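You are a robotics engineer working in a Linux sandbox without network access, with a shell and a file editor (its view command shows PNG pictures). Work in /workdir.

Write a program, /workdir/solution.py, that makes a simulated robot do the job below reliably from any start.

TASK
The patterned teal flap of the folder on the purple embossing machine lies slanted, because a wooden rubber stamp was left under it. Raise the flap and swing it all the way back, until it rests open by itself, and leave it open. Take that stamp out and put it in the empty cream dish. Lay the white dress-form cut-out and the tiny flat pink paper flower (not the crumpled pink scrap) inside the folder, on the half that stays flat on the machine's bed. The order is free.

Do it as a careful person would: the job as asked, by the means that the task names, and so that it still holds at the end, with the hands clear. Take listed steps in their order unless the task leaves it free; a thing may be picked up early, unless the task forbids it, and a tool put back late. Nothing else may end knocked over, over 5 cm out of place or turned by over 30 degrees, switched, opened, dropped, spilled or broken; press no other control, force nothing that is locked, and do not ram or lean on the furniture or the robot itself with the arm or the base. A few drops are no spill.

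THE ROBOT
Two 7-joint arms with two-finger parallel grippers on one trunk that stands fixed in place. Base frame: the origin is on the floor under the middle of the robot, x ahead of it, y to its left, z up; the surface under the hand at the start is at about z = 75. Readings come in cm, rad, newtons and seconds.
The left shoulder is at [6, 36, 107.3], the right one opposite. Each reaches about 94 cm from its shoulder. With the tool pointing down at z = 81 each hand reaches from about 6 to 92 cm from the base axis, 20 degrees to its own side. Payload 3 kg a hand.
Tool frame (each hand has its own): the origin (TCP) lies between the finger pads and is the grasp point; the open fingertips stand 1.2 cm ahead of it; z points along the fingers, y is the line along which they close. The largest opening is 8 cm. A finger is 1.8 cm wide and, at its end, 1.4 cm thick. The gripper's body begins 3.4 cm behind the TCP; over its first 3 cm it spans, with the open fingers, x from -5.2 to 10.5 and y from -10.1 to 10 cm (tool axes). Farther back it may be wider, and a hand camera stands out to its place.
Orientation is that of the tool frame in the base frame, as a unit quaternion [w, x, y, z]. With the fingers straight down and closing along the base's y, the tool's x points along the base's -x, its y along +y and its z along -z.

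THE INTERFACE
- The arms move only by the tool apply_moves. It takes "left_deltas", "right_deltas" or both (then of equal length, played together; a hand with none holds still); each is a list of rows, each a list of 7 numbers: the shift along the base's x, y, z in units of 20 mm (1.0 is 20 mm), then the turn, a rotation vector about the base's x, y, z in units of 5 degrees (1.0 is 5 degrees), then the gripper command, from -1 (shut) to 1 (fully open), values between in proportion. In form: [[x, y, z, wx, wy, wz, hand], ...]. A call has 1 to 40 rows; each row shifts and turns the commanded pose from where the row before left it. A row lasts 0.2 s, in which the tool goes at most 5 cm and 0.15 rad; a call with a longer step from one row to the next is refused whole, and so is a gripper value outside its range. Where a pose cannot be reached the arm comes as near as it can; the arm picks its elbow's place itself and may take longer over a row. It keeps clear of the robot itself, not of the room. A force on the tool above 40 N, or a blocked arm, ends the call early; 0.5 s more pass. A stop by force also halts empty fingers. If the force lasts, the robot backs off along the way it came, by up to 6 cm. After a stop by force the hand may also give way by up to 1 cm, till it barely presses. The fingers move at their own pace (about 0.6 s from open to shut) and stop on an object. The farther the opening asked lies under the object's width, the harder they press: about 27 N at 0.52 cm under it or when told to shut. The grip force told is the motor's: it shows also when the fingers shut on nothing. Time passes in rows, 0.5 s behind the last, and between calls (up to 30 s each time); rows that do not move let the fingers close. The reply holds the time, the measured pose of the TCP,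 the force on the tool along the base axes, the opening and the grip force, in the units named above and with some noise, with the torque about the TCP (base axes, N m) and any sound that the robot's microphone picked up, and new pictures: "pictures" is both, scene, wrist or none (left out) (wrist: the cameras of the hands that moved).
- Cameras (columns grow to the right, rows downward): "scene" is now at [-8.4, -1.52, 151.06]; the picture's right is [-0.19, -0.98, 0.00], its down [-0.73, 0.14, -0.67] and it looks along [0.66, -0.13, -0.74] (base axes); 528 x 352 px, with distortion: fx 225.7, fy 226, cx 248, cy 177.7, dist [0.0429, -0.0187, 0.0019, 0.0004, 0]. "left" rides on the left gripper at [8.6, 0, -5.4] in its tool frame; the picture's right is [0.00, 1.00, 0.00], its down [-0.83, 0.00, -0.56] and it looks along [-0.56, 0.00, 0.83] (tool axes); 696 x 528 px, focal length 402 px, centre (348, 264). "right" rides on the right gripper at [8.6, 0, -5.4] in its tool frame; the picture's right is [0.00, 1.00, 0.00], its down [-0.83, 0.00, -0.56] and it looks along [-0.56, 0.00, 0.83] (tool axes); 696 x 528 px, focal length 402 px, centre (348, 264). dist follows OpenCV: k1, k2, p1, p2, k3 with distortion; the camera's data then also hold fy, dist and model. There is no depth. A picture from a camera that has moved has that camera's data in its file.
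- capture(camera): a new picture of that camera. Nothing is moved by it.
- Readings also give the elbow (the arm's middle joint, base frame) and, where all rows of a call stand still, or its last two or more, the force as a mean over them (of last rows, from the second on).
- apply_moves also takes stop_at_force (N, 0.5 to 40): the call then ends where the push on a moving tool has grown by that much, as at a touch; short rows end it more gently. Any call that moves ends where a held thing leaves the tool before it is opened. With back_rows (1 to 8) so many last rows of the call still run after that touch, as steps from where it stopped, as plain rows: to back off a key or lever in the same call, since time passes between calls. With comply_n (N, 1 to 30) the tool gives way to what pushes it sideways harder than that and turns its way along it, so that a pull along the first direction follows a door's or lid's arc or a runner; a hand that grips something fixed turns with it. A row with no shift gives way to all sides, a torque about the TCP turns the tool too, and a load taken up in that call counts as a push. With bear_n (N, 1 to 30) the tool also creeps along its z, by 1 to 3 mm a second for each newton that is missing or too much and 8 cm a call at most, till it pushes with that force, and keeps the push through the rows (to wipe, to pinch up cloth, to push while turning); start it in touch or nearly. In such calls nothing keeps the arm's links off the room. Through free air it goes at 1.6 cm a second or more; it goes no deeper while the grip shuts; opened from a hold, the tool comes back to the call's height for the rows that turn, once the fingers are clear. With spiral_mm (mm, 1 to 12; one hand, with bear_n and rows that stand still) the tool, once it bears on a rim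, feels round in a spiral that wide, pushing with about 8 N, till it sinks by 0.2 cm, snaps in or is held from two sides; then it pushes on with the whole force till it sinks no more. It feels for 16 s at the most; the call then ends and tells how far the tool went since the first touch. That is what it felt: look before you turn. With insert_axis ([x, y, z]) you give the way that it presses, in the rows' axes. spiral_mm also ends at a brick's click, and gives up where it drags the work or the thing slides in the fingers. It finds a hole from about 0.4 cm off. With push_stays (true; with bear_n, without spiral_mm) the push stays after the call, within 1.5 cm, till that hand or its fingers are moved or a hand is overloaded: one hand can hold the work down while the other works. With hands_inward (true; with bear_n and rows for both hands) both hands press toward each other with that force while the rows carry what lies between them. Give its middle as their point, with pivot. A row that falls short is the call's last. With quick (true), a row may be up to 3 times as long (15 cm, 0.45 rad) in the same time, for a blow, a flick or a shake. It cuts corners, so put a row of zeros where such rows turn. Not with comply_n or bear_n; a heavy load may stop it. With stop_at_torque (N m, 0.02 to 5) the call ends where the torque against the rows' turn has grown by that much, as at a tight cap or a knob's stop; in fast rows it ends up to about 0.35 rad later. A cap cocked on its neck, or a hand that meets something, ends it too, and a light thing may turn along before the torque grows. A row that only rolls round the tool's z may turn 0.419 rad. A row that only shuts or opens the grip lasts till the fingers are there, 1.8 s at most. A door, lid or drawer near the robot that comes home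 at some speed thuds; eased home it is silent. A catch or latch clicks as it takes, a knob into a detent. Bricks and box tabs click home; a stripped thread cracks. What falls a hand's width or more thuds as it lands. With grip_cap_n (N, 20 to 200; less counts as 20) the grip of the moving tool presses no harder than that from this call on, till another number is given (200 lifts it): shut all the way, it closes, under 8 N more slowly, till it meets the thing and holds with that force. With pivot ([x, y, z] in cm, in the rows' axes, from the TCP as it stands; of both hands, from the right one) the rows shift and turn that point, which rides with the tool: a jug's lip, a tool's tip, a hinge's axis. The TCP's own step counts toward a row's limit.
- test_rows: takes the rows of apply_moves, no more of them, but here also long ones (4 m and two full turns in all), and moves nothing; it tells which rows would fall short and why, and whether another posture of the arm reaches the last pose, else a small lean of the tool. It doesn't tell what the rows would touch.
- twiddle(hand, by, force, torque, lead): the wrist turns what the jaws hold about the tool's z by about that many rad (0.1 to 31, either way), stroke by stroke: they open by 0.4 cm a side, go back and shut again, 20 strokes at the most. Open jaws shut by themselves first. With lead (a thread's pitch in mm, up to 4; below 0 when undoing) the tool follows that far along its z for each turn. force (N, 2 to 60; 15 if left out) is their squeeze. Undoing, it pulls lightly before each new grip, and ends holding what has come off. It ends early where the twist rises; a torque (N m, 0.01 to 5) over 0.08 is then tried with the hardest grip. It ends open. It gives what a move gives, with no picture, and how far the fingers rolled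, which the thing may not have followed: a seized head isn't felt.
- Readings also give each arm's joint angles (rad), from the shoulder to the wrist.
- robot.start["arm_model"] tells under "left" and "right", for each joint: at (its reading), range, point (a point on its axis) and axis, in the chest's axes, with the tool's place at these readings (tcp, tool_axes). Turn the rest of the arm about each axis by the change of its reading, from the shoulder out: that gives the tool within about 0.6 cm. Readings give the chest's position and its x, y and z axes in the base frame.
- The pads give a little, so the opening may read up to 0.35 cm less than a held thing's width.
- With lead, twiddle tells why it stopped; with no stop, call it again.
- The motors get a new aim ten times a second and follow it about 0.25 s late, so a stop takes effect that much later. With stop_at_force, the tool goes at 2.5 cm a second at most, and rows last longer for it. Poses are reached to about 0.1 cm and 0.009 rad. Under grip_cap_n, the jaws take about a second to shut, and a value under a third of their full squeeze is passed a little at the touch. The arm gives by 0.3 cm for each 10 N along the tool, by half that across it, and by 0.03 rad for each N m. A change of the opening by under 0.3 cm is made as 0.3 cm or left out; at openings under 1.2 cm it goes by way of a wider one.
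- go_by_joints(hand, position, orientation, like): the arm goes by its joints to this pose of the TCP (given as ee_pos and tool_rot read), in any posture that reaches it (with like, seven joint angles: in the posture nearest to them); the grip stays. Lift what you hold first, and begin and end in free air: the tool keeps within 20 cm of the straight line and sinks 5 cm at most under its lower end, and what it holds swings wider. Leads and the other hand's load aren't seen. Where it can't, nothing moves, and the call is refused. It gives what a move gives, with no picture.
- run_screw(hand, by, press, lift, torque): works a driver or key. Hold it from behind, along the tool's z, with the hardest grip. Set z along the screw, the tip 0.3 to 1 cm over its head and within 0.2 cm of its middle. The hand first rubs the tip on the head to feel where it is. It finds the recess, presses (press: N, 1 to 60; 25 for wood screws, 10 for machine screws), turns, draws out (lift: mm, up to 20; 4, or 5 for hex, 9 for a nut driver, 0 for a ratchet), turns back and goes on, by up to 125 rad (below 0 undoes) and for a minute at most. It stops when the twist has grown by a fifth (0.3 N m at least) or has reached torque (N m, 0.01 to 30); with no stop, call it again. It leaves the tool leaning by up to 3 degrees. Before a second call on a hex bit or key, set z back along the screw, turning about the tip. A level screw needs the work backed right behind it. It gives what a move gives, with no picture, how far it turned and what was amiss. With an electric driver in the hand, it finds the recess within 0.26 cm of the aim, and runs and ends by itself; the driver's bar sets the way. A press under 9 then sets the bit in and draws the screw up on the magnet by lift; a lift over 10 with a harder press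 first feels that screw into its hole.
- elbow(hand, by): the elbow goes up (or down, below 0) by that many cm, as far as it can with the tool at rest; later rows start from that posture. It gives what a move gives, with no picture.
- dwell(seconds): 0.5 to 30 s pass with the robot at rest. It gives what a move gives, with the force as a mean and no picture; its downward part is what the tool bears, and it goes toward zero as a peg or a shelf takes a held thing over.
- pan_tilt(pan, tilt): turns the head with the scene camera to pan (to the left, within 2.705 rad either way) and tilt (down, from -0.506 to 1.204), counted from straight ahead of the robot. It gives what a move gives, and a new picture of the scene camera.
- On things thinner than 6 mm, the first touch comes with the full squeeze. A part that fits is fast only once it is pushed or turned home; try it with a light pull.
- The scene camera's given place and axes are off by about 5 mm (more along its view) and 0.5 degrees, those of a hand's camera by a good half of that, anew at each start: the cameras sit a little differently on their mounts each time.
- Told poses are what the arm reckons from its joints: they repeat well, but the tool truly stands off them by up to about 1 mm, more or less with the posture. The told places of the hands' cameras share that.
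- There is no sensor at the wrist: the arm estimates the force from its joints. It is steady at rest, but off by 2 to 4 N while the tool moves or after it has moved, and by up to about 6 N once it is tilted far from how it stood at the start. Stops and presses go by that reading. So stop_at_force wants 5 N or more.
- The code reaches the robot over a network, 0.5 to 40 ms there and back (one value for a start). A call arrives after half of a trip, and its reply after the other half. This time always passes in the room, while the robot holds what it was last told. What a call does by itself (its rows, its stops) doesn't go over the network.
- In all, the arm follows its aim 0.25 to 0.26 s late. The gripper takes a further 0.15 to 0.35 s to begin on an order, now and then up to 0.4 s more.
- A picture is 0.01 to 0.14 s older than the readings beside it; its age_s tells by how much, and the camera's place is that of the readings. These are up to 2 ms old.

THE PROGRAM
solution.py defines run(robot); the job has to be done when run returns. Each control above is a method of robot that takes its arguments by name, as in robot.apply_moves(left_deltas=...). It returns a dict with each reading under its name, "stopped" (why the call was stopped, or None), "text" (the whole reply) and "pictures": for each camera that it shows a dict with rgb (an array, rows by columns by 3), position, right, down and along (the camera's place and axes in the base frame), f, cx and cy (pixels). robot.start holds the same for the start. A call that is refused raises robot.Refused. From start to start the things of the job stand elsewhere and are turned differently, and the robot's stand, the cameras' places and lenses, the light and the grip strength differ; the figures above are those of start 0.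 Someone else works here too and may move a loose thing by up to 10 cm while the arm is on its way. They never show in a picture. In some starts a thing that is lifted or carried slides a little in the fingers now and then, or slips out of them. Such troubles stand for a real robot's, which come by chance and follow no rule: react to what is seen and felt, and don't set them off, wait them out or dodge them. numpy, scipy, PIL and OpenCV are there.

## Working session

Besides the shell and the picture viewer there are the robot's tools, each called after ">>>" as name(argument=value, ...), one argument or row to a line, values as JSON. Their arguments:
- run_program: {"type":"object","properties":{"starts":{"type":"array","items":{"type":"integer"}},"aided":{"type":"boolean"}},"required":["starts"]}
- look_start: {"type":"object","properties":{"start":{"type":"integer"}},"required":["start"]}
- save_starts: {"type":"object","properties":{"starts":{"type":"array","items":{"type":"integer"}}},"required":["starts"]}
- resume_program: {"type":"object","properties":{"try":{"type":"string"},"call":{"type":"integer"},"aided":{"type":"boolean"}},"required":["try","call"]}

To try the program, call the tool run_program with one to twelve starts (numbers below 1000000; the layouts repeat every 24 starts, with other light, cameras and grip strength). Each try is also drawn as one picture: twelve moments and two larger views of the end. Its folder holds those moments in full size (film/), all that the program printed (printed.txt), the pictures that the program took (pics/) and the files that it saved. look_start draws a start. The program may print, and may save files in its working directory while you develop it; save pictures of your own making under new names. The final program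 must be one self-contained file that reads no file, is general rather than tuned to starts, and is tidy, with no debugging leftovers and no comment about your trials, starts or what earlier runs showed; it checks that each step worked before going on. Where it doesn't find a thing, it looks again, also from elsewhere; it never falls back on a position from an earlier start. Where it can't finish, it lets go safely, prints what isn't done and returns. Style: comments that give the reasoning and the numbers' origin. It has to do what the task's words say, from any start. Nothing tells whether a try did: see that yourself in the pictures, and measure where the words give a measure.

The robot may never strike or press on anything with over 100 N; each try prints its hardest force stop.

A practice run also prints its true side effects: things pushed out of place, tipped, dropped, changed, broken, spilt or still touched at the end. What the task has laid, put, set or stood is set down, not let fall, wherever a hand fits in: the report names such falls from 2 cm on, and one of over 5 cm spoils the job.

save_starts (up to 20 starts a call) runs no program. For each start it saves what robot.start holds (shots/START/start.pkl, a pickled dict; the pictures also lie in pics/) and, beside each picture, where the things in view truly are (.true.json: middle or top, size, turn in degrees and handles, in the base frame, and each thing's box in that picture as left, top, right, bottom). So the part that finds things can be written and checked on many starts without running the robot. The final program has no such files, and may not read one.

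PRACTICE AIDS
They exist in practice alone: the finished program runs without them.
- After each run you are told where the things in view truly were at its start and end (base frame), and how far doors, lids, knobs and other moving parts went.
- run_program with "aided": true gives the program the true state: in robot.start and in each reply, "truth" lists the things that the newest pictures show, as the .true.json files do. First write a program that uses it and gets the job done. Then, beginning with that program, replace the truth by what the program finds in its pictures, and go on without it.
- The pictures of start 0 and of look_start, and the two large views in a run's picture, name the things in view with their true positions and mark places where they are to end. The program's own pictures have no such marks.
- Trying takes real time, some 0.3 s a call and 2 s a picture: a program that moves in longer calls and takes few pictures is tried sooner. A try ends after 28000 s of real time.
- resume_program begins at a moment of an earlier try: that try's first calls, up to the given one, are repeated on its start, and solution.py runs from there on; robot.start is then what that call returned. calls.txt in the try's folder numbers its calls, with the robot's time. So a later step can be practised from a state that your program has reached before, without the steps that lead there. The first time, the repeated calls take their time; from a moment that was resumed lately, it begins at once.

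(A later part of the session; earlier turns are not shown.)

View /workdir/dev/s153.png

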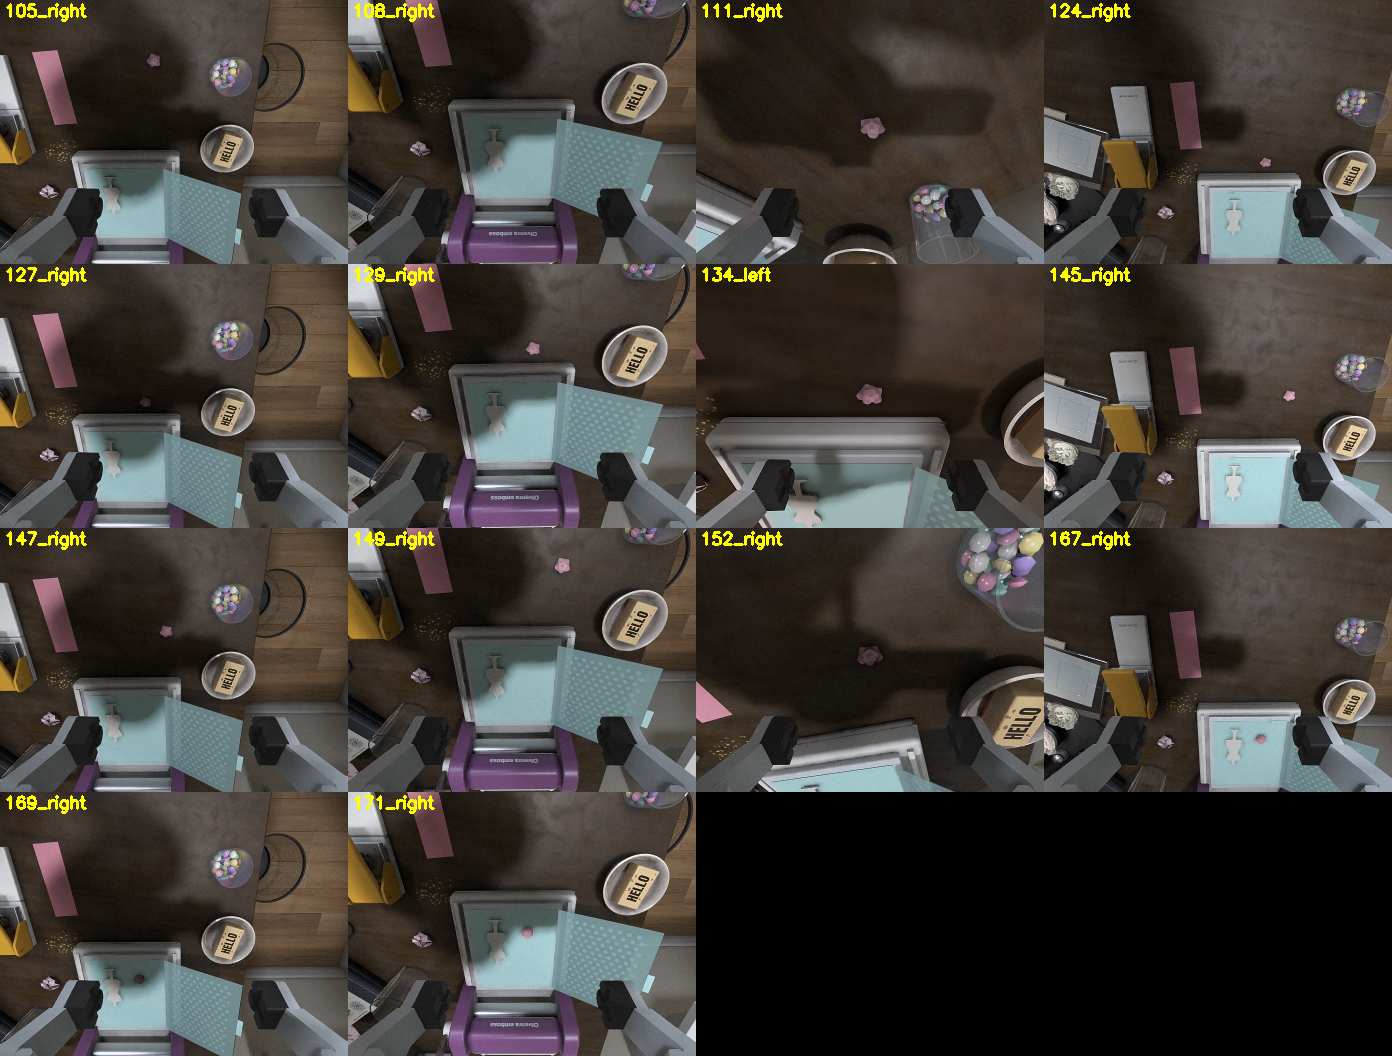

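View /workdir/dev/s157.png

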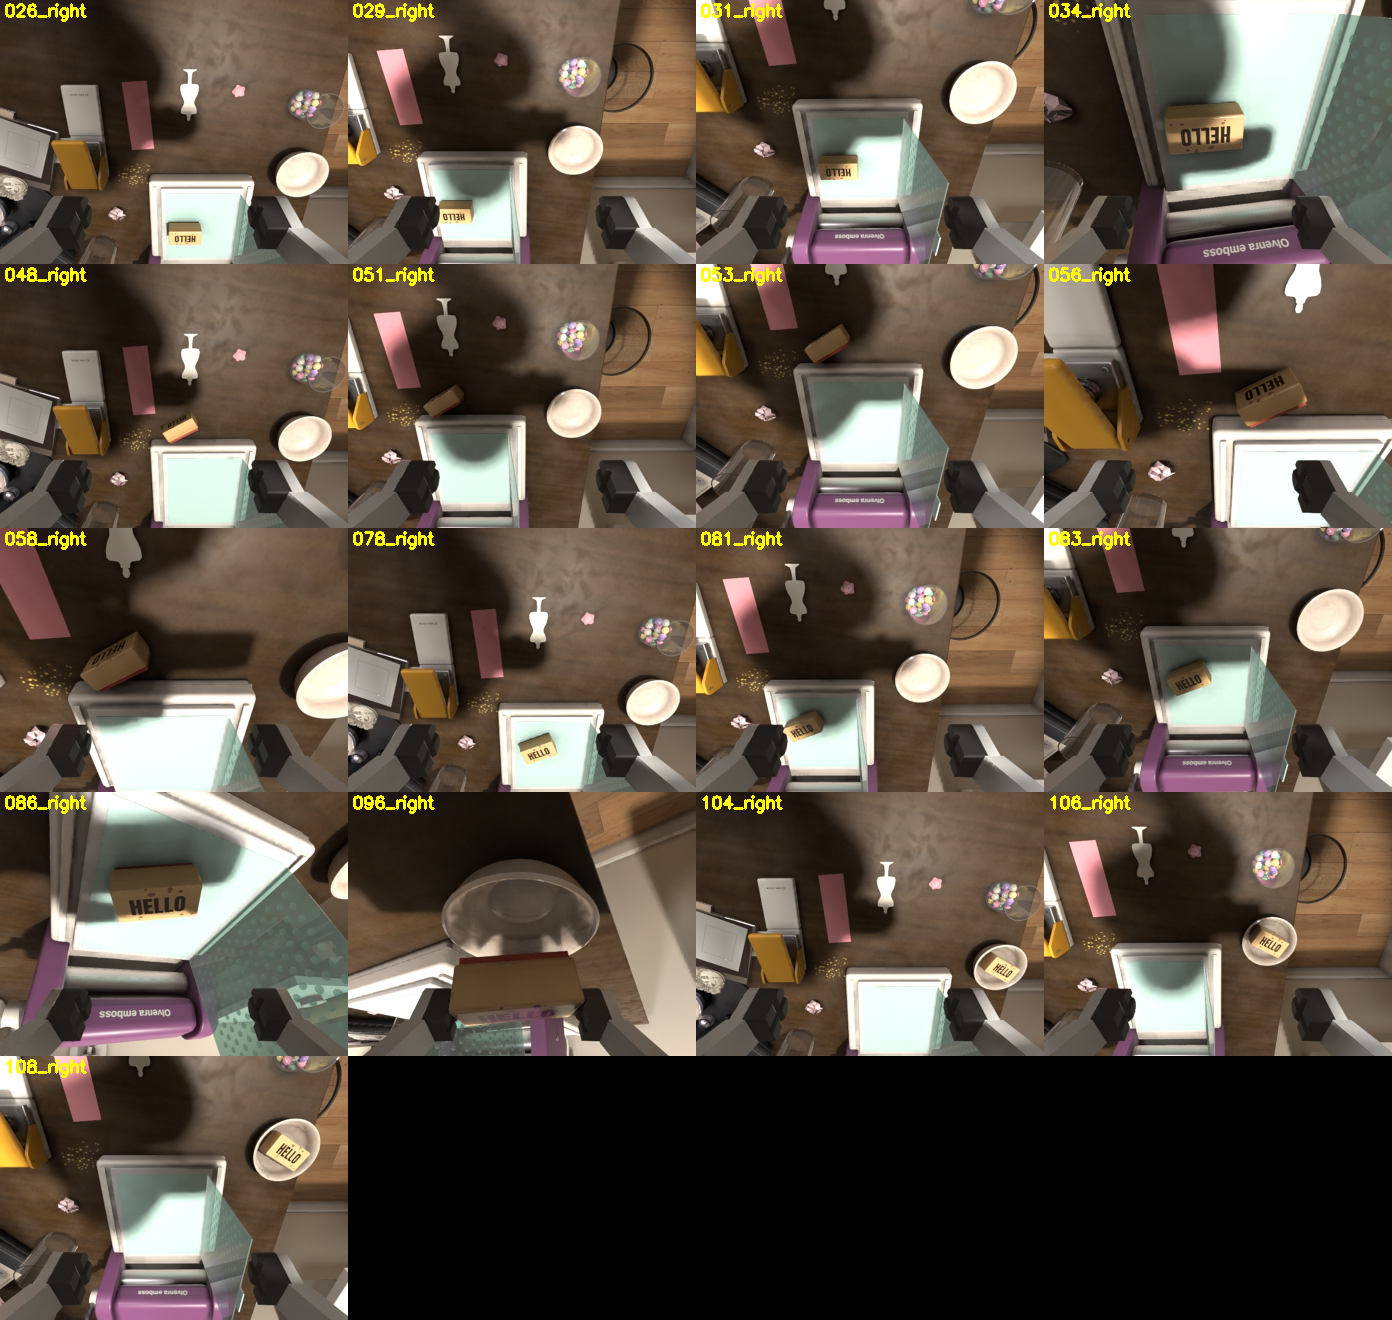

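View /workdir/dev/s158.png

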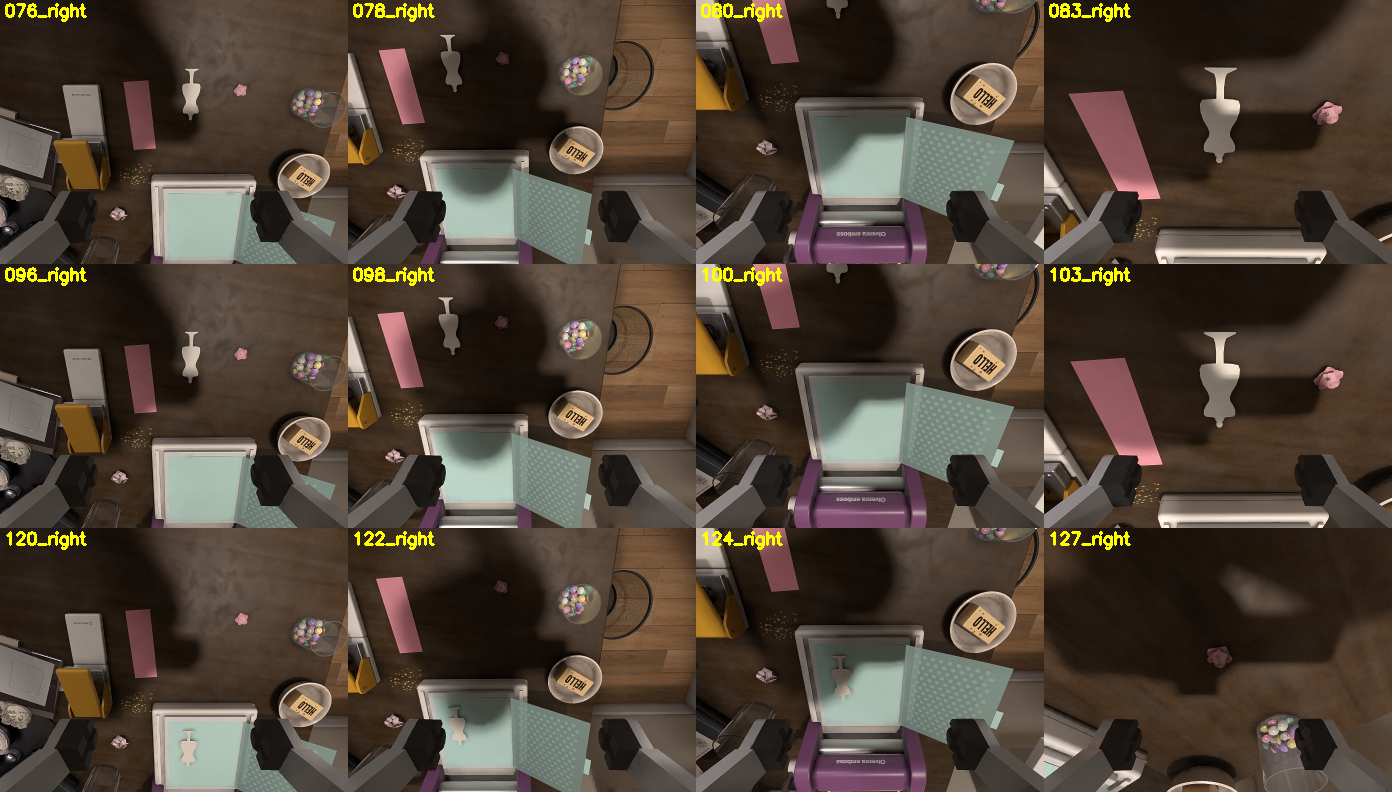

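>>> run_program(
  starts=[159,160,161,162,163,164,165,166,167,168,169,170],
)

```text
start 159: the program ran to its end; ended at 266 s after 106 calls; force stops 0; side effects: none; picture: runs/064_start159/film.png
truly, at the start (base frame, cm): embossing folder lid middle [76.1, -2.2, 81.4], turned to 20.5 degrees (shut 0.0, open 150.0); rubber stamp middle [75.9, -5.5, 80.2], turned -90.0 degrees; dish top [66.5, 15.8, 75.7], turned 176.0 degrees; chipboard dress form middle [51.8, -5.0, 75.2], turned -90.0 degrees; embossing folder top [75.9, -2.5, 78.9], turned -90.0 degrees; paper flower middle [51.0, 3.0, 75.3], turned -90.0 degrees; punch lever middle [61.8, -22.5, 80.6], turned to -0.0 degrees (shut 0.0, open 20.0); circle punch middle [58.5, -24.5, 77.5], turned -90.0 degrees; bead tub middle [53.0, 14.0, 77.8], turned -90.0 degrees; card kit pack middle [61.2, -37.9, 75.6], turned -109.0 degrees; bead dish middle [66.5, 15.8, 76.6], turned 176.0 degrees; card strip middle [55.5, -13.5, 75.0], turned -86.0 degrees; paper pad middle [56.4, -40.4, 75.2], turned -109.0 degrees; cream rosette middle [68.6, -37.7, 76.7]; blush rosette middle [72.2, -41.0, 78.6]; powder jar lid middle [72.8, -42.0, 77.6], turned -90.0 degrees
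truly, at the end (base frame, cm): embossing folder lid middle [76.1, 9.9, 82.4], turned to 150.0 degrees (shut 0.0, open 150.0); rubber stamp middle [66.5, 15.6, 77.4], turned -121.0 degrees; dish top [66.5, 15.8, 75.7], turned 176.0 degrees; chipboard dress form middle [74.1, -5.5, 79.0], turned -90.0 degrees; embossing folder top [75.9, -2.5, 78.9], turned -90.0 degrees; paper flower middle [72.1, -0.5, 79.1], turned -59.0 degrees; punch lever middle [61.8, -22.5, 80.6], turned to -0.0 degrees (shut 0.0, open 20.0); punch ram middle [61.5, -22.5, 78.6], slid to -0.0 (shut 0.0, open 1.6); bead tub middle [53.0, 14.0, 77.8], turned -90.0 degrees; paper pad middle [56.4, -40.4, 75.2], turned -109.0 degrees; circle punch middle [58.5, -24.5, 77.5], turned -90.0 degrees; card kit pack middle [61.2, -37.9, 75.6], turned -109.0 degrees; card blank middle [35.0, -45.0, 75.0], turned -90.0 degrees; card strip middle [55.5, -13.5, 75.0], turned -86.0 degrees; cream rosette middle [68.6, -37.7, 76.7]; bead dish middle [66.5, 15.8, 76.6], turned 176.0 degrees
truly, parts that move: embossing folder lid turns from 0 (shut) to 150 (open) degrees: 20.5 at the start, 20.5 to 150 on the way, 150 at the end; punch lever turns from 0 (shut) to 20 (open) degrees: -0 at the start, -0 to -0 on the way, -0 at the end; embosser bed slides from 0 (shut) to 228 (open) mm: -0 at the start, -0 to -0 on the way, 0 at the end; embosser crank turns from 0 (shut) to 360 (open) degrees: -0 at the start, -0 to 0.2 on the way, 0.2 at the end; punch ram slides from 0 (shut) to 16 (open) mm: -0 at the start, -0 to -0 on the way, -0 at the end; embosser roller turns from 0 (shut) to 360 (open) degrees: -0 at the start, -0 to 0.1 on the way, 0.1 at the end
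Done: the flap lies open, the stamp is in the dish, the form and the flower are in the folder.

start 160: the program ran to its end; ended at 277 s after 110 calls; force stops 0; side effects: none; picture: runs/064_start160/film.png
truly, at the start (base frame, cm): embossing folder lid middle [86.1, -7.2, 81.4], turned to 20.5 degrees (shut 0.0, open 150.0); rubber stamp middle [85.9, -10.5, 80.2], turned -90.0 degrees; dish top [73.3, 9.7, 75.7], turned 179.0 degrees; chipboard dress form middle [61.8, -10.0, 75.2], turned -90.0 degrees; embossing folder top [85.9, -7.5, 78.9], turned -90.0 degrees; paper flower middle [61.0, -2.0, 75.3], turned -90.0 degrees; punch lever middle [71.8, -27.5, 80.6], turned to -0.0 degrees (shut 0.0, open 20.0); circle punch middle [68.5, -29.5, 77.5], turned -90.0 degrees; card strip middle [65.5, -18.5, 75.0], turned -86.0 degrees; bead tub middle [63.0, 9.0, 77.8], turned -90.0 degrees; card kit pack middle [71.2, -42.9, 75.6], turned -110.0 degrees; paper pad middle [66.4, -45.4, 75.2], turned -110.0 degrees; bead dish middle [73.3, 9.7, 76.6], turned 179.0 degrees; cream rosette middle [78.6, -42.7, 76.7]; crumpled paper scrap middle [85.4, -23.8, 76.0]; blush rosette middle [82.2, -46.0, 78.6]
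truly, at the end (base frame, cm): embossing folder lid middle [86.1, 4.9, 82.4], turned to 150.0 degrees (shut 0.0, open 150.0); rubber stamp middle [73.2, 9.5, 77.4], turned -132.0 degrees; dish top [73.3, 9.7, 75.7], turned 179.0 degrees; chipboard dress form middle [83.8, -10.3, 79.0], turned -90.0 degrees; embossing folder top [85.9, -7.5, 78.9], turned -90.0 degrees; paper flower middle [82.0, -5.3, 79.1], turned -76.0 degrees; punch lever middle [71.8, -27.5, 80.6], turned to -0.0 degrees (shut 0.0, open 20.0); card blank middle [45.0, -50.0, 75.0], turned -90.0 degrees; punch ram middle [71.5, -27.5, 78.6], slid to -0.0 (shut 0.0, open 1.6); card strip middle [65.5, -18.5, 75.0], turned -86.0 degrees; circle punch middle [68.5, -29.5, 77.5], turned -90.0 degrees; bead tub middle [63.0, 9.0, 77.8], turned -90.0 degrees; paper pad middle [66.4, -45.4, 75.2], turned -110.0 degrees; card kit pack middle [71.2, -42.9, 75.6], turned -110.0 degrees; bead dish middle [73.3, 9.7, 76.6], turned 179.0 degrees; cream rosette middle [78.6, -42.7, 76.7]
truly, parts that move: embossing folder lid turns from 0 (shut) to 150 (open) degrees: 20.5 at the start, 20.5 to 150 on the way, 150 at the end; punch lever turns from 0 (shut) to 20 (open) degrees: -0 at the start, -0 to -0 on the way, -0 at the end; embosser bed slides from 0 (shut) to 228 (open) mm: -0 at the start, -0 to -0 on the way, 0 at the end; embosser crank turns from 0 (shut) to 360 (open) degrees: -0 at the start, -0 to -0 on the way, 0 at the end; embosser roller turns from 0 (shut) to 360 (open) degrees: -0 at the start, -0 to -0 on the way, 0 at the end; punch ram slides from 0 (shut) to 16 (open) mm: -0 at the start, -0 to -0 on the way, -0 at the end
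Done: the flap lies open, the stamp is in the dish, the form and the flower are in the folder.

start 161: the program ran to its end; ended at 269 s after 106 calls; force stops 0; side effects: none; picture: runs/064_start161/film.png
truly, at the start (base frame, cm): embossing folder lid middle [81.1, -2.2, 81.4], turned to 20.5 degrees (shut 0.0, open 150.0); rubber stamp middle [80.9, -5.5, 80.2], turned -90.0 degrees; dish top [73.8, 14.5, 75.7], turned -164.0 degrees; chipboard dress form middle [56.8, -5.0, 75.2], turned -90.0 degrees; embossing folder top [80.9, -2.5, 78.9], turned -90.0 degrees; paper flower middle [56.0, 3.0, 75.3], turned -90.0 degrees; punch lever middle [66.8, -22.5, 80.6], turned to -0.0 degrees (shut 0.0, open 20.0); circle punch middle [63.5, -24.5, 77.5], turned -90.0 degrees; card strip middle [60.5, -13.5, 75.0], turned -86.0 degrees; bead tub middle [58.0, 14.0, 77.8], turned -90.0 degrees; paper pad middle [61.4, -40.4, 75.2], turned -109.0 degrees; card kit pack middle [66.2, -37.9, 75.6], turned -109.0 degrees; card blank middle [40.0, -45.0, 75.0], turned -90.0 degrees; bead dish middle [73.8, 14.5, 76.6], turned -164.0 degrees; cream rosette middle [73.6, -37.7, 76.7]
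truly, at the end (base frame, cm): embossing folder lid middle [81.1, 9.9, 82.4], turned to 150.0 degrees (shut 0.0, open 150.0); rubber stamp middle [73.8, 14.3, 77.4], turned -30.0 degrees; dish top [73.8, 14.5, 75.7], turned -164.0 degrees; chipboard dress form middle [79.0, -5.3, 79.0], turned -90.0 degrees; embossing folder top [80.9, -2.5, 78.9], turned -90.0 degrees; paper flower middle [77.1, -0.3, 79.1], turned -76.0 degrees; punch lever middle [66.8, -22.5, 80.6], turned to -0.0 degrees (shut 0.0, open 20.0); card blank middle [40.0, -45.0, 75.0], turned -90.0 degrees; bead tub middle [58.0, 14.0, 77.8], turned -90.0 degrees; punch ram middle [66.5, -22.5, 78.6], slid to -0.0 (shut 0.0, open 1.6); paper pad middle [61.4, -40.4, 75.2], turned -109.0 degrees; circle punch middle [63.5, -24.5, 77.5], turned -90.0 degrees; card kit pack middle [66.2, -37.9, 75.6], turned -109.0 degrees; card strip middle [60.5, -13.5, 75.0], turned -86.0 degrees; cream rosette middle [73.6, -37.7, 76.7]; blush rosette middle [77.2, -41.0, 78.6]
truly, parts that move: embossing folder lid turns from 0 (shut) to 150 (open) degrees: 20.5 at the start, 18.9 to 150 on the way, 150 at the end; punch lever turns from 0 (shut) to 20 (open) degrees: -0 at the start, -0 to -0 on the way, -0 at the end; embosser bed slides from 0 (shut) to 228 (open) mm: -0 at the start, -0 to -0 on the way, 0 at the end; embosser crank turns from 0 (shut) to 360 (open) degrees: -0 at the start, -0 to -0 on the way, 0 at the end; embosser roller turns from 0 (shut) to 360 (open) degrees: -0 at the start, -0 to -0 on the way, 0 at the end; punch ram slides from 0 (shut) to 16 (open) mm: -0 at the start, -0 to -0 on the way, -0 at the end
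Done: the flap lies open, the stamp is in the dish, the form and the flower are in the folder.

start 162: the program ran to its end; ended at 507 s after 189 calls; force stops 0; side effects: none; picture: runs/064_start162/film.png
truly, at the start (base frame, cm): embossing folder lid middle [86.1, -7.2, 81.4], turned to 20.5 degrees (shut 0.0, open 150.0); rubber stamp middle [85.9, -10.5, 80.2], turned -90.0 degrees; dish top [73.5, 8.9, 75.7], turned -88.0 degrees; chipboard dress form middle [61.8, -10.0, 75.2], turned -90.0 degrees; embossing folder top [85.9, -7.5, 78.9], turned -90.0 degrees; paper flower middle [61.0, -2.0, 75.3], turned -90.0 degrees; punch lever middle [71.8, -27.5, 80.6], turned to -0.0 degrees (shut 0.0, open 20.0); bead tub middle [63.0, 9.0, 77.8], turned -90.0 degrees; card strip middle [65.5, -18.5, 75.0], turned -86.0 degrees; circle punch middle [68.5, -29.5, 77.5], turned -90.0 degrees; bead dish middle [73.5, 8.9, 76.6], turned -88.0 degrees
truly, at the end (base frame, cm): embossing folder lid middle [85.7, 5.0, 82.4], turned to 150.0 degrees (shut 0.0, open 150.0); rubber stamp middle [73.5, 8.8, 77.4], turned -135.0 degrees; dish top [73.5, 8.9, 75.7], turned -88.0 degrees; chipboard dress form middle [89.7, -9.3, 79.0], turned -55.0 degrees; embossing folder top [85.4, -7.4, 78.9], turned -90.0 degrees; paper flower middle [81.6, -5.0, 79.1], turned -76.0 degrees; punch lever middle [71.8, -27.5, 80.6], turned to -0.0 degrees (shut 0.0, open 20.0); card blank middle [45.0, -50.0, 75.0], turned -90.0 degrees; punch ram middle [71.5, -27.5, 78.6], slid to -0.0 (shut 0.0, open 1.6); card strip middle [65.5, -18.5, 75.0], turned -86.0 degrees; circle punch middle [68.5, -29.5, 77.5], turned -90.0 degrees; bead tub middle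 [63.0, 9.0, 77.8], turned -90.0 degrees; paper pad middle [66.4, -45.4, 75.2], turned -110.0 degrees; card kit pack middle [71.2, -42.9, 75.6], turned -110.0 degrees; cream rosette middle [78.6, -42.7, 76.7]; bead dish middle [73.5, 8.9, 76.6], turned -88.0 degrees
truly, parts that move: embossing folder lid turns from 0 (shut) to 150 (open) degrees: 20.5 at the start, 20.5 to 150 on the way, 150 at the end; punch lever turns from 0 (shut) to 20 (open) degrees: -0 at the start, -0 to -0 on the way, -0 at the end; embosser bed slides from 0 (shut) to 228 (open) mm: -0 at the start, -0 to 0.4 on the way, 0.4 at the end; embosser crank turns from 0 (shut) to 360 (open) degrees: -0 at the start, -0 to 2.5 on the way, 2.5 at the end; punch ram slides from 0 (shut) to 16 (open) mm: -0 at the start, -0 to -0 on the way, -0 at the end; embosser roller turns from 0 (shut) to 360 (open) degrees: -0 at the start, -0 to 1.2 on the way, 1.2 at the end
Done: the flap lies open, the stamp is in the dish, the form and the flower are in the folder.

start 163: the program ran to its end; ended at 252 s after 106 calls; force stops 0; side effects: none; picture: runs/064_start163/film.png
truly, at the start (base frame, cm): embossing folder lid middle [81.1, -7.2, 81.4], turned to 20.5 degrees (shut 0.0, open 150.0); rubber stamp middle [80.9, -10.5, 80.2], turned -90.0 degrees; dish top [64.4, -2.0, 75.7], turned -20.0 degrees; chipboard dress form middle [56.8, -10.0, 75.2], turned -90.0 degrees; embossing folder top [80.9, -7.5, 78.9], turned -90.0 degrees; paper flower middle [56.0, -2.0, 75.3], turned -90.0 degrees; punch lever middle [66.8, -27.5, 80.6], turned to -0.0 degrees (shut 0.0, open 20.0); circle punch middle [63.5, -29.5, 77.5], turned -90.0 degrees; bead tub middle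 [58.0, 9.0, 77.8], turned -90.0 degrees; card strip middle [60.5, -18.5, 75.0], turned -86.0 degrees; paper pad middle [61.4, -45.4, 75.2], turned -110.0 degrees; card kit pack middle [66.2, -42.9, 75.6], turned -110.0 degrees; bead dish middle [64.4, -2.0, 76.6], turned -20.0 degrees; card blank middle [40.0, -50.0, 75.0], turned -90.0 degrees; cream rosette middle [73.6, -42.7, 76.7]; crumpled paper scrap middle [80.4, -23.8, 76.0]
truly, at the end (base frame, cm): embossing folder lid middle [81.1, 4.9, 82.4], turned to 150.0 degrees (shut 0.0, open 150.0); rubber stamp middle [64.4, -2.1, 77.4], turned -90.0 degrees; dish top [64.4, -2.0, 75.7], turned -20.0 degrees; chipboard dress form middle [79.1, -10.3, 79.0], turned -90.0 degrees; embossing folder top [80.9, -7.5, 78.9], turned -90.0 degrees; paper flower middle [77.0, -5.2, 79.1], turned -59.0 degrees; punch lever middle [66.8, -27.5, 80.6], turned to -0.0 degrees (shut 0.0, open 20.0); circle punch middle [63.5, -29.5, 77.5], turned -90.0 degrees; card strip middle [60.5, -18.5, 75.0], turned -86.0 degrees; card blank middle [40.0, -50.0, 75.0], turned -90.0 degrees; bead tub middle [58.0, 9.0, 77.8], turned -90.0 degrees; paper pad middle [61.4, -45.4, 75.2], turned -110.0 degrees; card kit pack middle [66.2, -42.9, 75.6], turned -110.0 degrees; cream rosette middle [73.6, -42.7, 76.7]; blush rosette middle [77.2, -46.0, 78.6]; bead dish middle [64.4, -2.0, 76.6], turned -20.0 degrees
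truly, parts that move: embossing folder lid turns from 0 (shut) to 150 (open) degrees: 20.5 at the start, 20.5 to 150 on the way, 150 at the end; punch lever turns from 0 (shut) to 20 (open) degrees: -0 at the start, -0 to -0 on the way, -0 at the end; embosser bed slides from 0 (shut) to 228 (open) mm: -0 at the start, -0 to -0 on the way, 0 at the end; embosser crank turns from 0 (shut) to 360 (open) degrees: -0 at the start, -0 to -0 on the way, 0 at the end; punch ram slides from 0 (shut) to 16 (open) mm: -0 at the start, -0 to -0 on the way, -0 at the end; embosser roller turns from 0 (shut) to 360 (open) degrees: -0 at the start, -0 to -0 on the way, 0 at the end
Done: the flap lies open, the stamp is in the dish, the form and the flower are in the folder.

start 164: the program ran to its end; ended at 296 s after 110 calls; force stops 0; side effects: none; picture: runs/064_start164/film.png
truly, at the start (base frame, cm): embossing folder lid middle [76.1, 2.8, 81.4], turned to 20.5 degrees (shut 0.0, open 150.0); rubber stamp middle [75.9, -0.5, 80.2], turned -90.0 degrees; dish top [66.8, 19.9, 75.7], turned -88.0 degrees; chipboard dress form middle [51.8, 0.0, 75.2], turned -90.0 degrees; embossing folder top [75.9, 2.5, 78.9], turned -90.0 degrees; paper flower middle [51.0, 8.0, 75.3], turned -90.0 degrees; punch lever middle [61.8, -17.5, 80.6], turned to -0.0 degrees (shut 0.0, open 20.0); circle punch middle [58.5, -19.5, 77.5], turned -90.0 degrees; card kit pack middle [61.2, -32.9, 75.6], turned -110.0 degrees; paper pad middle [56.4, -35.4, 75.2], turned -110.0 degrees; cream rosette middle [68.6, -32.7, 76.7]; card strip middle [55.5, -8.5, 75.0], turned -86.0 degrees; blush rosette middle [72.2, -36.0, 78.6]; powder jar lid middle [72.8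, -37.0, 77.6], turned -90.0 degrees; bead tub middle [53.0, 19.0, 77.8], turned -90.0 degrees; pearl paint cap middle [76.3, -42.8, 83.2], turned -30.0 degrees
truly, at the end (base frame, cm): embossing folder lid middle [76.1, 14.9, 82.4], turned to 150.0 degrees (shut 0.0, open 150.0); rubber stamp middle [66.8, 19.7, 77.4], turned -116.0 degrees; dish top [66.8, 19.9, 75.7], turned -88.0 degrees; chipboard dress form middle [74.0, -0.5, 79.0], turned -89.0 degrees; embossing folder top [75.9, 2.5, 78.9], turned -90.0 degrees; paper flower middle [71.8, 4.7, 79.1], turned -79.0 degrees; bead tub middle [53.0, 19.0, 77.8], turned -90.0 degrees; punch lever middle [61.8, -17.5, 80.6], turned to -0.0 degrees (shut 0.0, open 20.0); paper pad middle [56.4, -35.4, 75.2], turned -110.0 degrees; punch ram middle [61.5, -17.5, 78.6], slid to -0.0 (shut 0.0, open 1.6); card kit pack middle [61.2, -32.9, 75.6], turned -110.0 degrees; card blank middle [35.0, -40.0, 75.0], turned -90.0 degrees; circle punch middle [58.5, -19.5, 77.5], turned -90.0 degrees; cream rosette middle [68.6, -32.7, 76.7]; bead dish middle [66.8, 19.9, 76.6], turned -88.0 degrees; blush rosette middle [72.2, -36.0, 78.6]
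truly, parts that move: embossing folder lid turns from 0 (shut) to 150 (open) degrees: 20.5 at the start, 20.5 to 150 on the way, 150 at the end; punch lever turns from 0 (shut) to 20 (open) degrees: -0 at the start, -0 to -0 on the way, -0 at the end; embosser bed slides from 0 (shut) to 228 (open) mm: -0 at the start, -0 to -0 on the way, 0 at the end; punch ram slides from 0 (shut) to 16 (open) mm: -0 at the start, -0 to -0 on the way, -0 at the end; embosser crank turns from 0 (shut) to 360 (open) degrees: -0 at the start, -0 to -0 on the way, 0 at the end; embosser roller turns from 0 (shut) to 360 (open) degrees: -0 at the start, -0 to -0 on the way, 0 at the end
Done: the flap lies open, the stamp is in the dish, the form and the flower are in the folder.

start 165: the program ran to its end; ended at 355 s after 136 calls; force stops 0; side effects: none; picture: runs/064_start165/film.png
truly, at the start (base frame, cm): embossing folder lid middle [76.1, -2.2, 81.4], turned to 20.5 degrees (shut 0.0, open 150.0); rubber stamp middle [75.9, -5.5, 80.2], turned -90.0 degrees; dish top [62.6, 15.8, 75.7], turned 168.0 degrees; chipboard dress form middle [51.8, -5.0, 75.2], turned -90.0 degrees; embossing folder top [75.9, -2.5, 78.9], turned -90.0 degrees; paper flower middle [51.0, 3.0, 75.3], turned -90.0 degrees; punch lever middle [61.8, -22.5, 80.6], turned to -0.0 degrees (shut 0.0, open 20.0); circle punch middle [58.5, -24.5, 77.5], turned -90.0 degrees; embosser crank middle [88.5, -15.2, 87.7], turned to -0.0 degrees (shut 0.0, open 360.0); bead tub middle [53.0, 14.0, 77.8], turned -90.0 degrees; card strip middle [55.5, -13.5, 75.0], turned -86.0 degrees; crumpled paper scrap middle [75.4, -18.8, 76.0]; bead dish middle [62.6, 15.8, 76.6],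 turned 168.0 degrees; cream rosette middle [68.6, -37.7, 76.7]; card kit pack middle [61.2, -37.9, 75.6], turned -110.0 degrees; blush rosette middle [72.2, -41.0, 78.6]
truly, at the end (base frame, cm): embossing folder lid middle [76.1, 9.9, 82.4], turned to 150.0 degrees (shut 0.0, open 150.0); rubber stamp middle [62.6, 15.7, 77.4], turned -90.0 degrees; dish top [62.6, 15.8, 75.7], turned 168.0 degrees; chipboard dress form middle [74.3, -5.4, 79.0], turned -90.0 degrees; embossing folder top [75.9, -2.5, 78.9], turned -90.0 degrees; paper flower middle [72.2, -0.4, 79.1], turned -75.0 degrees; punch lever middle [61.8, -22.5, 80.6], turned to -0.0 degrees (shut 0.0, open 20.0); punch ram middle [61.5, -22.5, 78.6], slid to -0.0 (shut 0.0, open 1.6); bead tub middle [53.0, 14.0, 77.8], turned -90.0 degrees; circle punch middle [58.5, -24.5, 77.5], turned -90.0 degrees; paper pad middle [56.4, -40.4, 75.2], turned -110.0 degrees; card kit pack middle [61.2, -37.9, 75.6], turned -110.0 degrees; card blank middle [35.0, -45.0, 75.0], turned -90.0 degrees; card strip middle [55.5, -13.5, 75.0], turned -86.0 degrees; bead dish middle [62.6, 15.8, 76.6], turned 168.0 degrees; cream rosette middle [68.6, -37.7, 76.7]
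truly, parts that move: embossing folder lid turns from 0 (shut) to 150 (open) degrees: 20.5 at the start, 20.5 to 150 on the way, 150 at the end; punch lever turns from 0 (shut) to 20 (open) degrees: -0 at the start, -0 to -0 on the way, -0 at the end; embosser crank turns from 0 (shut) to 360 (open) degrees: -0 at the start, -0 to -0 on the way, 0 at the end; embosser bed slides from 0 (shut) to 228 (open) mm: -0 at the start, -0 to -0 on the way, 0 at the end; punch ram slides from 0 (shut) to 16 (open) mm: -0 at the start, -0 to -0 on the way, -0 at the end; embosser roller turns from 0 (shut) to 360 (open) degrees: -0 at the start, -0 to -0 on the way, 0 at the end
Done: the flap lies open, the stamp is in the dish, the form and the flower are in the folder.

start 166: the program ran to its end; ended at 256 s after 106 calls; force stops 0; side effects: none; picture: runs/064_start166/film.png
truly, at the start (base frame, cm): embossing folder lid middle [76.1, -7.2, 81.4], turned to 20.5 degrees (shut 0.0, open 150.0); rubber stamp middle [75.9, -10.5, 80.2], turned -90.0 degrees; dish top [59.8, -1.9, 75.7], turned -9.0 degrees; chipboard dress form middle [51.8, -10.0, 75.2], turned -90.0 degrees; embossing folder top [75.9, -7.5, 78.9], turned -90.0 degrees; paper flower middle [51.0, -2.0, 75.3], turned -90.0 degrees; bead tub middle [53.0, 9.0, 77.8], turned -90.0 degrees; bead dish middle [59.8, -1.9, 76.6], turned -9.0 degrees; punch lever middle [61.8, -27.5, 80.6], turned to -0.0 degrees (shut 0.0, open 20.0); embosser bed middle [76.1, -7.5, 78.5], slid to -0.0 (shut 0.0, open 22.8); circle punch middle [58.5, -29.5, 77.5], turned -90.0 degrees; card strip middle [55.5, -18.5, 75.0], turned -86.0 degrees; embosser roller middle [88.5, -7.5, 80.9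], turned to -0.0 degrees (shut 0.0, open 360.0); embossing machine middle [87.5, -7.5, 81.3], turned -90.0 degrees; crumpled paper scrap middle [75.4, -23.8, 76.0]; embosser crank middle [88.5, -20.2, 87.7], turned to -0.0 degrees (shut 0.0, open 360.0)
truly, at the end (base frame, cm): embossing folder lid middle [76.1, 4.9, 82.4], turned to 150.0 degrees (shut 0.0, open 150.0); rubber stamp middle [59.8, -1.8, 77.4], turned -56.0 degrees; dish top [59.8, -1.9, 75.7], turned -9.0 degrees; chipboard dress form middle [74.0, -10.3, 79.0], turned -90.0 degrees; embossing folder top [75.9, -7.5, 78.9], turned -90.0 degrees; paper flower middle [72.0, -5.3, 79.1], turned -76.0 degrees; punch lever middle [61.8, -27.5, 80.6], turned to -0.0 degrees (shut 0.0, open 20.0); circle punch middle [58.5, -29.5, 77.5], turned -90.0 degrees; card strip middle [55.5, -18.5, 75.0], turned -86.0 degrees; paper pad middle [56.4, -45.4, 75.2], turned -110.0 degrees; bead tub middle [53.0, 9.0, 77.8], turned -90.0 degrees; card kit pack middle [61.2, -42.9, 75.6], turned -110.0 degrees; card blank middle [35.0, -50.0, 75.0], turned -90.0 degrees; cream rosette middle [68.6, -42.7, 76.7]; blush rosette middle [72.2, -46.0, 78.6]; crumpled paper scrap middle [75.4, -23.8, 76.0]
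truly, parts that move: embossing folder lid turns from 0 (shut) to 150 (open) degrees: 20.5 at the start, 19.3 to 150 on the way, 150 at the end; punch lever turns from 0 (shut) to 20 (open) degrees: -0 at the start, -0 to -0 on the way, -0 at the end; embosser bed slides from 0 (shut) to 228 (open) mm: -0 at the start, -0 to -0 on the way, 0 at the end; embosser roller turns from 0 (shut) to 360 (open) degrees: -0 at the start, -0 to -0 on the way, 0 at the end; embosser crank turns from 0 (shut) to 360 (open) degrees: -0 at the start, -0 to -0 on the way, 0 at the end; punch ram slides from 0 (shut) to 16 (open) mm: -0 at the start, -0 to -0 on the way, -0 at the end
Done: the flap lies open, the stamp is in the dish, the form and the flower are in the folder.

start 167: the program ran to its end; ended at 257 s after 106 calls; force stops 0; side effects: none; picture: runs/064_start167/film.png
truly, at the start (base frame, cm): embossing folder lid middle [76.1, -2.2, 81.4], turned to 20.5 degrees (shut 0.0, open 150.0); rubber stamp middle [75.9, -5.5, 80.2], turned -90.0 degrees; dish top [60.3, 4.1, 75.7], turned 90.0 degrees; chipboard dress form middle [51.8, -5.0, 75.2], turned -90.0 degrees; embossing folder top [75.9, -2.5, 78.9], turned -90.0 degrees; paper flower middle [51.0, 3.0, 75.3], turned -90.0 degrees; bead tub middle [53.0, 14.0, 77.8], turned -90.0 degrees; punch lever middle [61.8, -22.5, 80.6], turned to -0.0 degrees (shut 0.0, open 20.0); bead dish middle [60.3, 4.1, 76.6], turned 90.0 degrees; circle punch middle [58.5, -24.5, 77.5], turned -90.0 degrees; card strip middle [55.5, -13.5, 75.0], turned -86.0 degrees
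truly, at the end (base frame, cm): embossing folder lid middle [76.1, 9.9, 82.4], turned to 150.0 degrees (shut 0.0, open 150.0); rubber stamp middle [60.4, 3.9, 77.4], turned -90.0 degrees; dish top [60.3, 4.1, 75.7], turned 91.0 degrees; chipboard dress form middle [73.7, -5.4, 79.0], turned -90.0 degrees; embossing folder top [75.9, -2.5, 78.9], turned -90.0 degrees; paper flower middle [72.2, -0.3, 79.1], turned -76.0 degrees; punch lever middle [61.8, -22.5, 80.6], turned to -0.0 degrees (shut 0.0, open 20.0); punch ram middle [61.5, -22.5, 78.6], slid to -0.0 (shut 0.0, open 1.6); bead tub middle [53.0, 14.0, 77.8], turned -90.0 degrees; paper pad middle [56.4, -40.4, 75.2], turned -110.0 degrees; circle punch middle [58.5, -24.5, 77.5], turned -90.0 degrees; card kit pack middle [61.2, -37.9, 75.6], turned -110.0 degrees; card blank middle [35.0, -45.0, 75.0], turned -90.0 degrees; card strip middle [55.5, -13.5, 75.0], turned -86.0 degrees; cream rosette middle [68.6, -37.7, 76.7]; blush rosette middle [72.2, -41.0, 78.6]
truly, parts that move: embossing folder lid turns from 0 (shut) to 150 (open) degrees: 20.5 at the start, 20.5 to 150 on the way, 150 at the end; punch lever turns from 0 (shut) to 20 (open) degrees: -0 at the start, -0 to -0 on the way, -0 at the end; embosser bed slides from 0 (shut) to 228 (open) mm: -0 at the start, -0 to -0 on the way, 0 at the end; embosser crank turns from 0 (shut) to 360 (open) degrees: -0 at the start, -0 to -0 on the way, 0 at the end; embosser roller turns from 0 (shut) to 360 (open) degrees: -0 at the start, -0 to -0 on the way, 0 at the end; punch ram slides from 0 (shut) to 16 (open) mm: -0 at the start, -0 to -0 on the way, -0 at the end
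Done: the flap lies open, the stamp is in the dish, the form and the flower are in the folder.

start 168: the program ran to its end; ended at 266 s after 106 calls; force stops 0; side effects: none; picture: runs/064_start168/film.png
truly, at the start (base frame, cm): embossing folder lid middle [81.1, -7.2, 81.4], turned to 20.5 degrees (shut 0.0, open 150.0); rubber stamp middle [80.9, -10.5, 80.2], turned -90.0 degrees; dish top [71.0, 9.7, 75.7], turned -19.0 degrees; chipboard dress form middle [56.8, -10.0, 75.2], turned -90.0 degrees; embossing folder top [80.9, -7.5, 78.9], turned -90.0 degrees; paper flower middle [56.0, -2.0, 75.3], turned -90.0 degrees; punch lever middle [66.8, -27.5, 80.6], turned to -0.0 degrees (shut 0.0, open 20.0); bead tub middle [58.0, 9.0, 77.8], turned -90.0 degrees; circle punch middle [63.5, -29.5, 77.5], turned -90.0 degrees; card strip middle [60.5, -18.5, 75.0], turned -86.0 degrees; bead dish middle [71.0, 9.7, 76.6], turned -19.0 degrees; card kit pack middle [66.2, -42.9, 75.6], turned -109.0 degrees; paper pad middle [61.4, -45.4, 75.2], turned -109.0 degrees; cream rosette middle [73.6, -42.7, 76.7]; blush rosette middle [77.2, -46.0, 78.6]; crumpled paper scrap middle [80.4, -23.8, 76.0]
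truly, at the end (base frame, cm): embossing folder lid middle [81.1, 4.9, 82.4], turned to 150.0 degrees (shut 0.0, open 150.0); rubber stamp middle [71.0, 9.5, 77.4], turned -103.0 degrees; dish top [71.0, 9.7, 75.7], turned -19.0 degrees; chipboard dress form middle [78.7, -10.3, 79.0], turned -90.0 degrees; embossing folder top [80.9, -7.5, 78.9], turned -90.0 degrees; paper flower middle [77.1, -5.3, 79.1], turned -77.0 degrees; punch lever middle [66.8, -27.5, 80.6], turned to -0.0 degrees (shut 0.0, open 20.0); circle punch middle [63.5, -29.5, 77.5], turned -90.0 degrees; card strip middle [60.5, -18.5, 75.0], turned -86.0 degrees; card blank middle [40.0, -50.0, 75.0], turned -90.0 degrees; bead tub middle [58.0, 9.0, 77.8], turned -90.0 degrees; paper pad middle [61.4, -45.4, 75.2], turned -109.0 degrees; card kit pack middle [66.2, -42.9, 75.6], turned -109.0 degrees; cream rosette middle [73.6, -42.7, 76.7]; bead dish middle [71.0, 9.7, 76.6], turned -19.0 degrees; blush rosette middle [77.2, -46.0, 78.6]
truly, parts that move: embossing folder lid turns from 0 (shut) to 150 (open) degrees: 20.5 at the start, 20.5 to 150 on the way, 150 at the end; punch lever turns from 0 (shut) to 20 (open) degrees: -0 at the start, -0 to -0 on the way, -0 at the end; embosser bed slides from 0 (shut) to 228 (open) mm: -0 at the start, -0 to -0 on the way, 0 at the end; embosser crank turns from 0 (shut) to 360 (open) degrees: -0 at the start, -0 to -0 on the way, 0 at the end; punch ram slides from 0 (shut) to 16 (open) mm: -0 at the start, -0 to -0 on the way, -0 at the end; embosser roller turns from 0 (shut) to 360 (open) degrees: -0 at the start, -0 to -0 on the way, 0 at the end
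Done: the flap lies open, the stamp is in the dish, the form and the flower are in the folder.

start 169: the program ran to its end; ended at 264 s after 106 calls; force stops 0; side effects: none; picture: runs/064_start169/film.png
truly, at the start (base frame, cm): embossing folder lid middle [76.1, -2.2, 81.4], turned to 20.5 degrees (shut 0.0, open 150.0); rubber stamp middle [75.9, -5.5, 80.2], turned -90.0 degrees; dish top [62.8, 16.0, 75.7], turned -83.0 degrees; chipboard dress form middle [51.8, -5.0, 75.2], turned -90.0 degrees; embossing folder top [75.9, -2.5, 78.9], turned -90.0 degrees; paper flower middle [51.0, 3.0, 75.3], turned -90.0 degrees; punch lever middle [61.8, -22.5, 80.6], turned to -0.0 degrees (shut 0.0, open 20.0); embosser crank middle [88.5, -15.2, 87.7], turned to -0.0 degrees (shut 0.0, open 360.0); circle punch middle [58.5, -24.5, 77.5], turned -90.0 degrees; bead tub middle [53.0, 14.0, 77.8], turned -90.0 degrees; bead dish middle [62.8, 16.0, 76.6], turned -83.0 degrees; crumpled paper scrap middle [75.4, -18.8, 76.0]; card strip middle [55.5, -13.5, 75.0], turned -86.0 degrees; cream rosette middle [68.6, -37.7, 76.7]; blush rosette middle [72.2, -41.0, 78.6]; card kit pack middle [61.2, -37.9, 75.6], turned -110.0 degrees
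truly, at the end (base frame, cm): embossing folder lid middle [76.1, 9.9, 82.4], turned to 150.0 degrees (shut 0.0, open 150.0); rubber stamp middle [62.8, 15.8, 77.4], turned -88.0 degrees; dish top [62.8, 16.0, 75.7], turned -83.0 degrees; chipboard dress form middle [74.1, -5.5, 79.0], turned -90.0 degrees; embossing folder top [75.9, -2.5, 78.9], turned -90.0 degrees; paper flower middle [72.0, -0.4, 79.1], turned -60.0 degrees; punch lever middle [61.8, -22.5, 80.6], turned to -0.0 degrees (shut 0.0, open 20.0); punch ram middle [61.5, -22.5, 78.6], slid to -0.0 (shut 0.0, open 1.6); bead tub middle [53.0, 14.0, 77.8], turned -90.0 degrees; circle punch middle [58.5, -24.5, 77.5], turned -90.0 degrees; paper pad middle [56.4, -40.4, 75.2], turned -110.0 degrees; card kit pack middle [61.2, -37.9, 75.6], turned -110.0 degrees; card blank middle [35.0, -45.0, 75.0], turned -90.0 degrees; card strip middle [55.5, -13.5, 75.0], turned -86.0 degrees; bead dish middle [62.8, 16.0, 76.6], turned -83.0 degrees; cream rosette middle [68.6, -37.7, 76.7]
truly, parts that move: embossing folder lid turns from 0 (shut) to 150 (open) degrees: 20.5 at the start, 20.5 to 150 on the way, 150 at the end; punch lever turns from 0 (shut) to 20 (open) degrees: -0 at the start, -0 to -0 on the way, -0 at the end; embosser crank turns from 0 (shut) to 360 (open) degrees: -0 at the start, -0 to -0 on the way, 0 at the end; embosser bed slides from 0 (shut) to 228 (open) mm: -0 at the start, -0 to -0 on the way, 0 at the end; punch ram slides from 0 (shut) to 16 (open) mm: -0 at the start, -0 to -0 on the way, -0 at the end; embosser roller turns from 0 (shut) to 360 (open) degrees: -0 at the start, -0 to -0 on the way, 0 at the end
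Done: the flap lies open, the stamp is in the dish, the form and the flower are in the folder.

start 170: the program ran to its end; ended at 330 s after 129 calls; force stops 0; side effects: none; picture: runs/064_start170/film.png
truly, at the start (base frame, cm): embossing folder lid middle [76.1, -2.2, 81.4], turned to 20.5 degrees (shut 0.0, open 150.0); rubber stamp middle [75.9, -5.5, 80.2], turned -90.0 degrees; dish top [63.4, 14.8, 75.7], turned -167.0 degrees; chipboard dress form middle [51.8, -5.0, 75.2], turned -90.0 degrees; embossing folder top [75.9, -2.5, 78.9], turned -90.0 degrees; paper flower middle [51.0, 3.0, 75.3], turned -90.0 degrees; bead tub middle [53.0, 14.0, 77.8], turned -90.0 degrees; punch lever middle [61.8, -22.5, 80.6], turned to -0.0 degrees (shut 0.0, open 20.0); bead dish middle [63.4, 14.8, 76.6], turned -167.0 degrees; circle punch middle [58.5, -24.5, 77.5], turned -90.0 degrees; card strip middle [55.5, -13.5, 75.0], turned -86.0 degrees; card kit pack middle [61.2, -37.9, 75.6], turned -109.0 degrees; paper pad middle [56.4, -40.4, 75.2], turned -109.0 degrees; cream rosette middle [68.6, -37.7, 76.7]; crumpled paper scrap middle [75.4, -18.8, 76.0]; card blank middle [35.0, -45.0, 75.0], turned -90.0 degrees
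truly, at the end (base frame, cm): embossing folder lid middle [76.1, 9.9, 82.4], turned to 150.0 degrees (shut 0.0, open 150.0); rubber stamp middle [63.5, 14.6, 77.4], turned -92.0 degrees; dish top [63.4, 14.8, 75.7], turned -167.0 degrees; chipboard dress form middle [74.1, -5.5, 79.0], turned -90.0 degrees; embossing folder top [75.9, -2.5, 78.9], turned -90.0 degrees; paper flower middle [71.9, -0.4, 79.1], turned -59.0 degrees; punch lever middle [61.8, -22.5, 80.6], turned to -0.0 degrees (shut 0.0, open 20.0); punch ram middle [61.5, -22.5, 78.6], slid to -0.0 (shut 0.0, open 1.6); bead tub middle [53.0, 14.0, 77.8], turned -90.0 degrees; circle punch middle [58.5, -24.5, 77.5], turned -90.0 degrees; paper pad middle [56.4, -40.4, 75.2], turned -109.0 degrees; card kit pack middle [61.2, -37.9, 75.6], turned -109.0 degrees; card blank middle [35.0, -45.0, 75.0], turned -90.0 degrees; card strip middle [55.5, -13.5, 75.0], turned -86.0 degrees; bead dish middle [63.4, 14.8, 76.6], turned -167.0 degrees; cream rosette middle [68.6, -37.7, 76.7]
truly, parts that move: embossing folder lid turns from 0 (shut) to 150 (open) degrees: 20.5 at the start, 20.5 to 150 on the way, 150 at the end; punch lever turns from 0 (shut) to 20 (open) degrees: -0 at the start, -0 to -0 on the way, -0 at the end; embosser bed slides from 0 (shut) to 228 (open) mm: -0 at the start, -0 to -0 on the way, 0 at the end; embosser crank turns from 0 (shut) to 360 (open) degrees: -0 at the start, -0 to 0.1 on the way, 0.1 at the end; embosser roller turns from 0 (shut) to 360 (open) degrees: -0 at the start, -0 to 0.1 on the way, 0.1 at the end; punch ram slides from 0 (shut) to 16 (open) mm: -0 at the start, -0 to -0 on the way, -0 at the end
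Done: the flap lies open, the stamp is in the dish, the form and the flower are in the folder.
```

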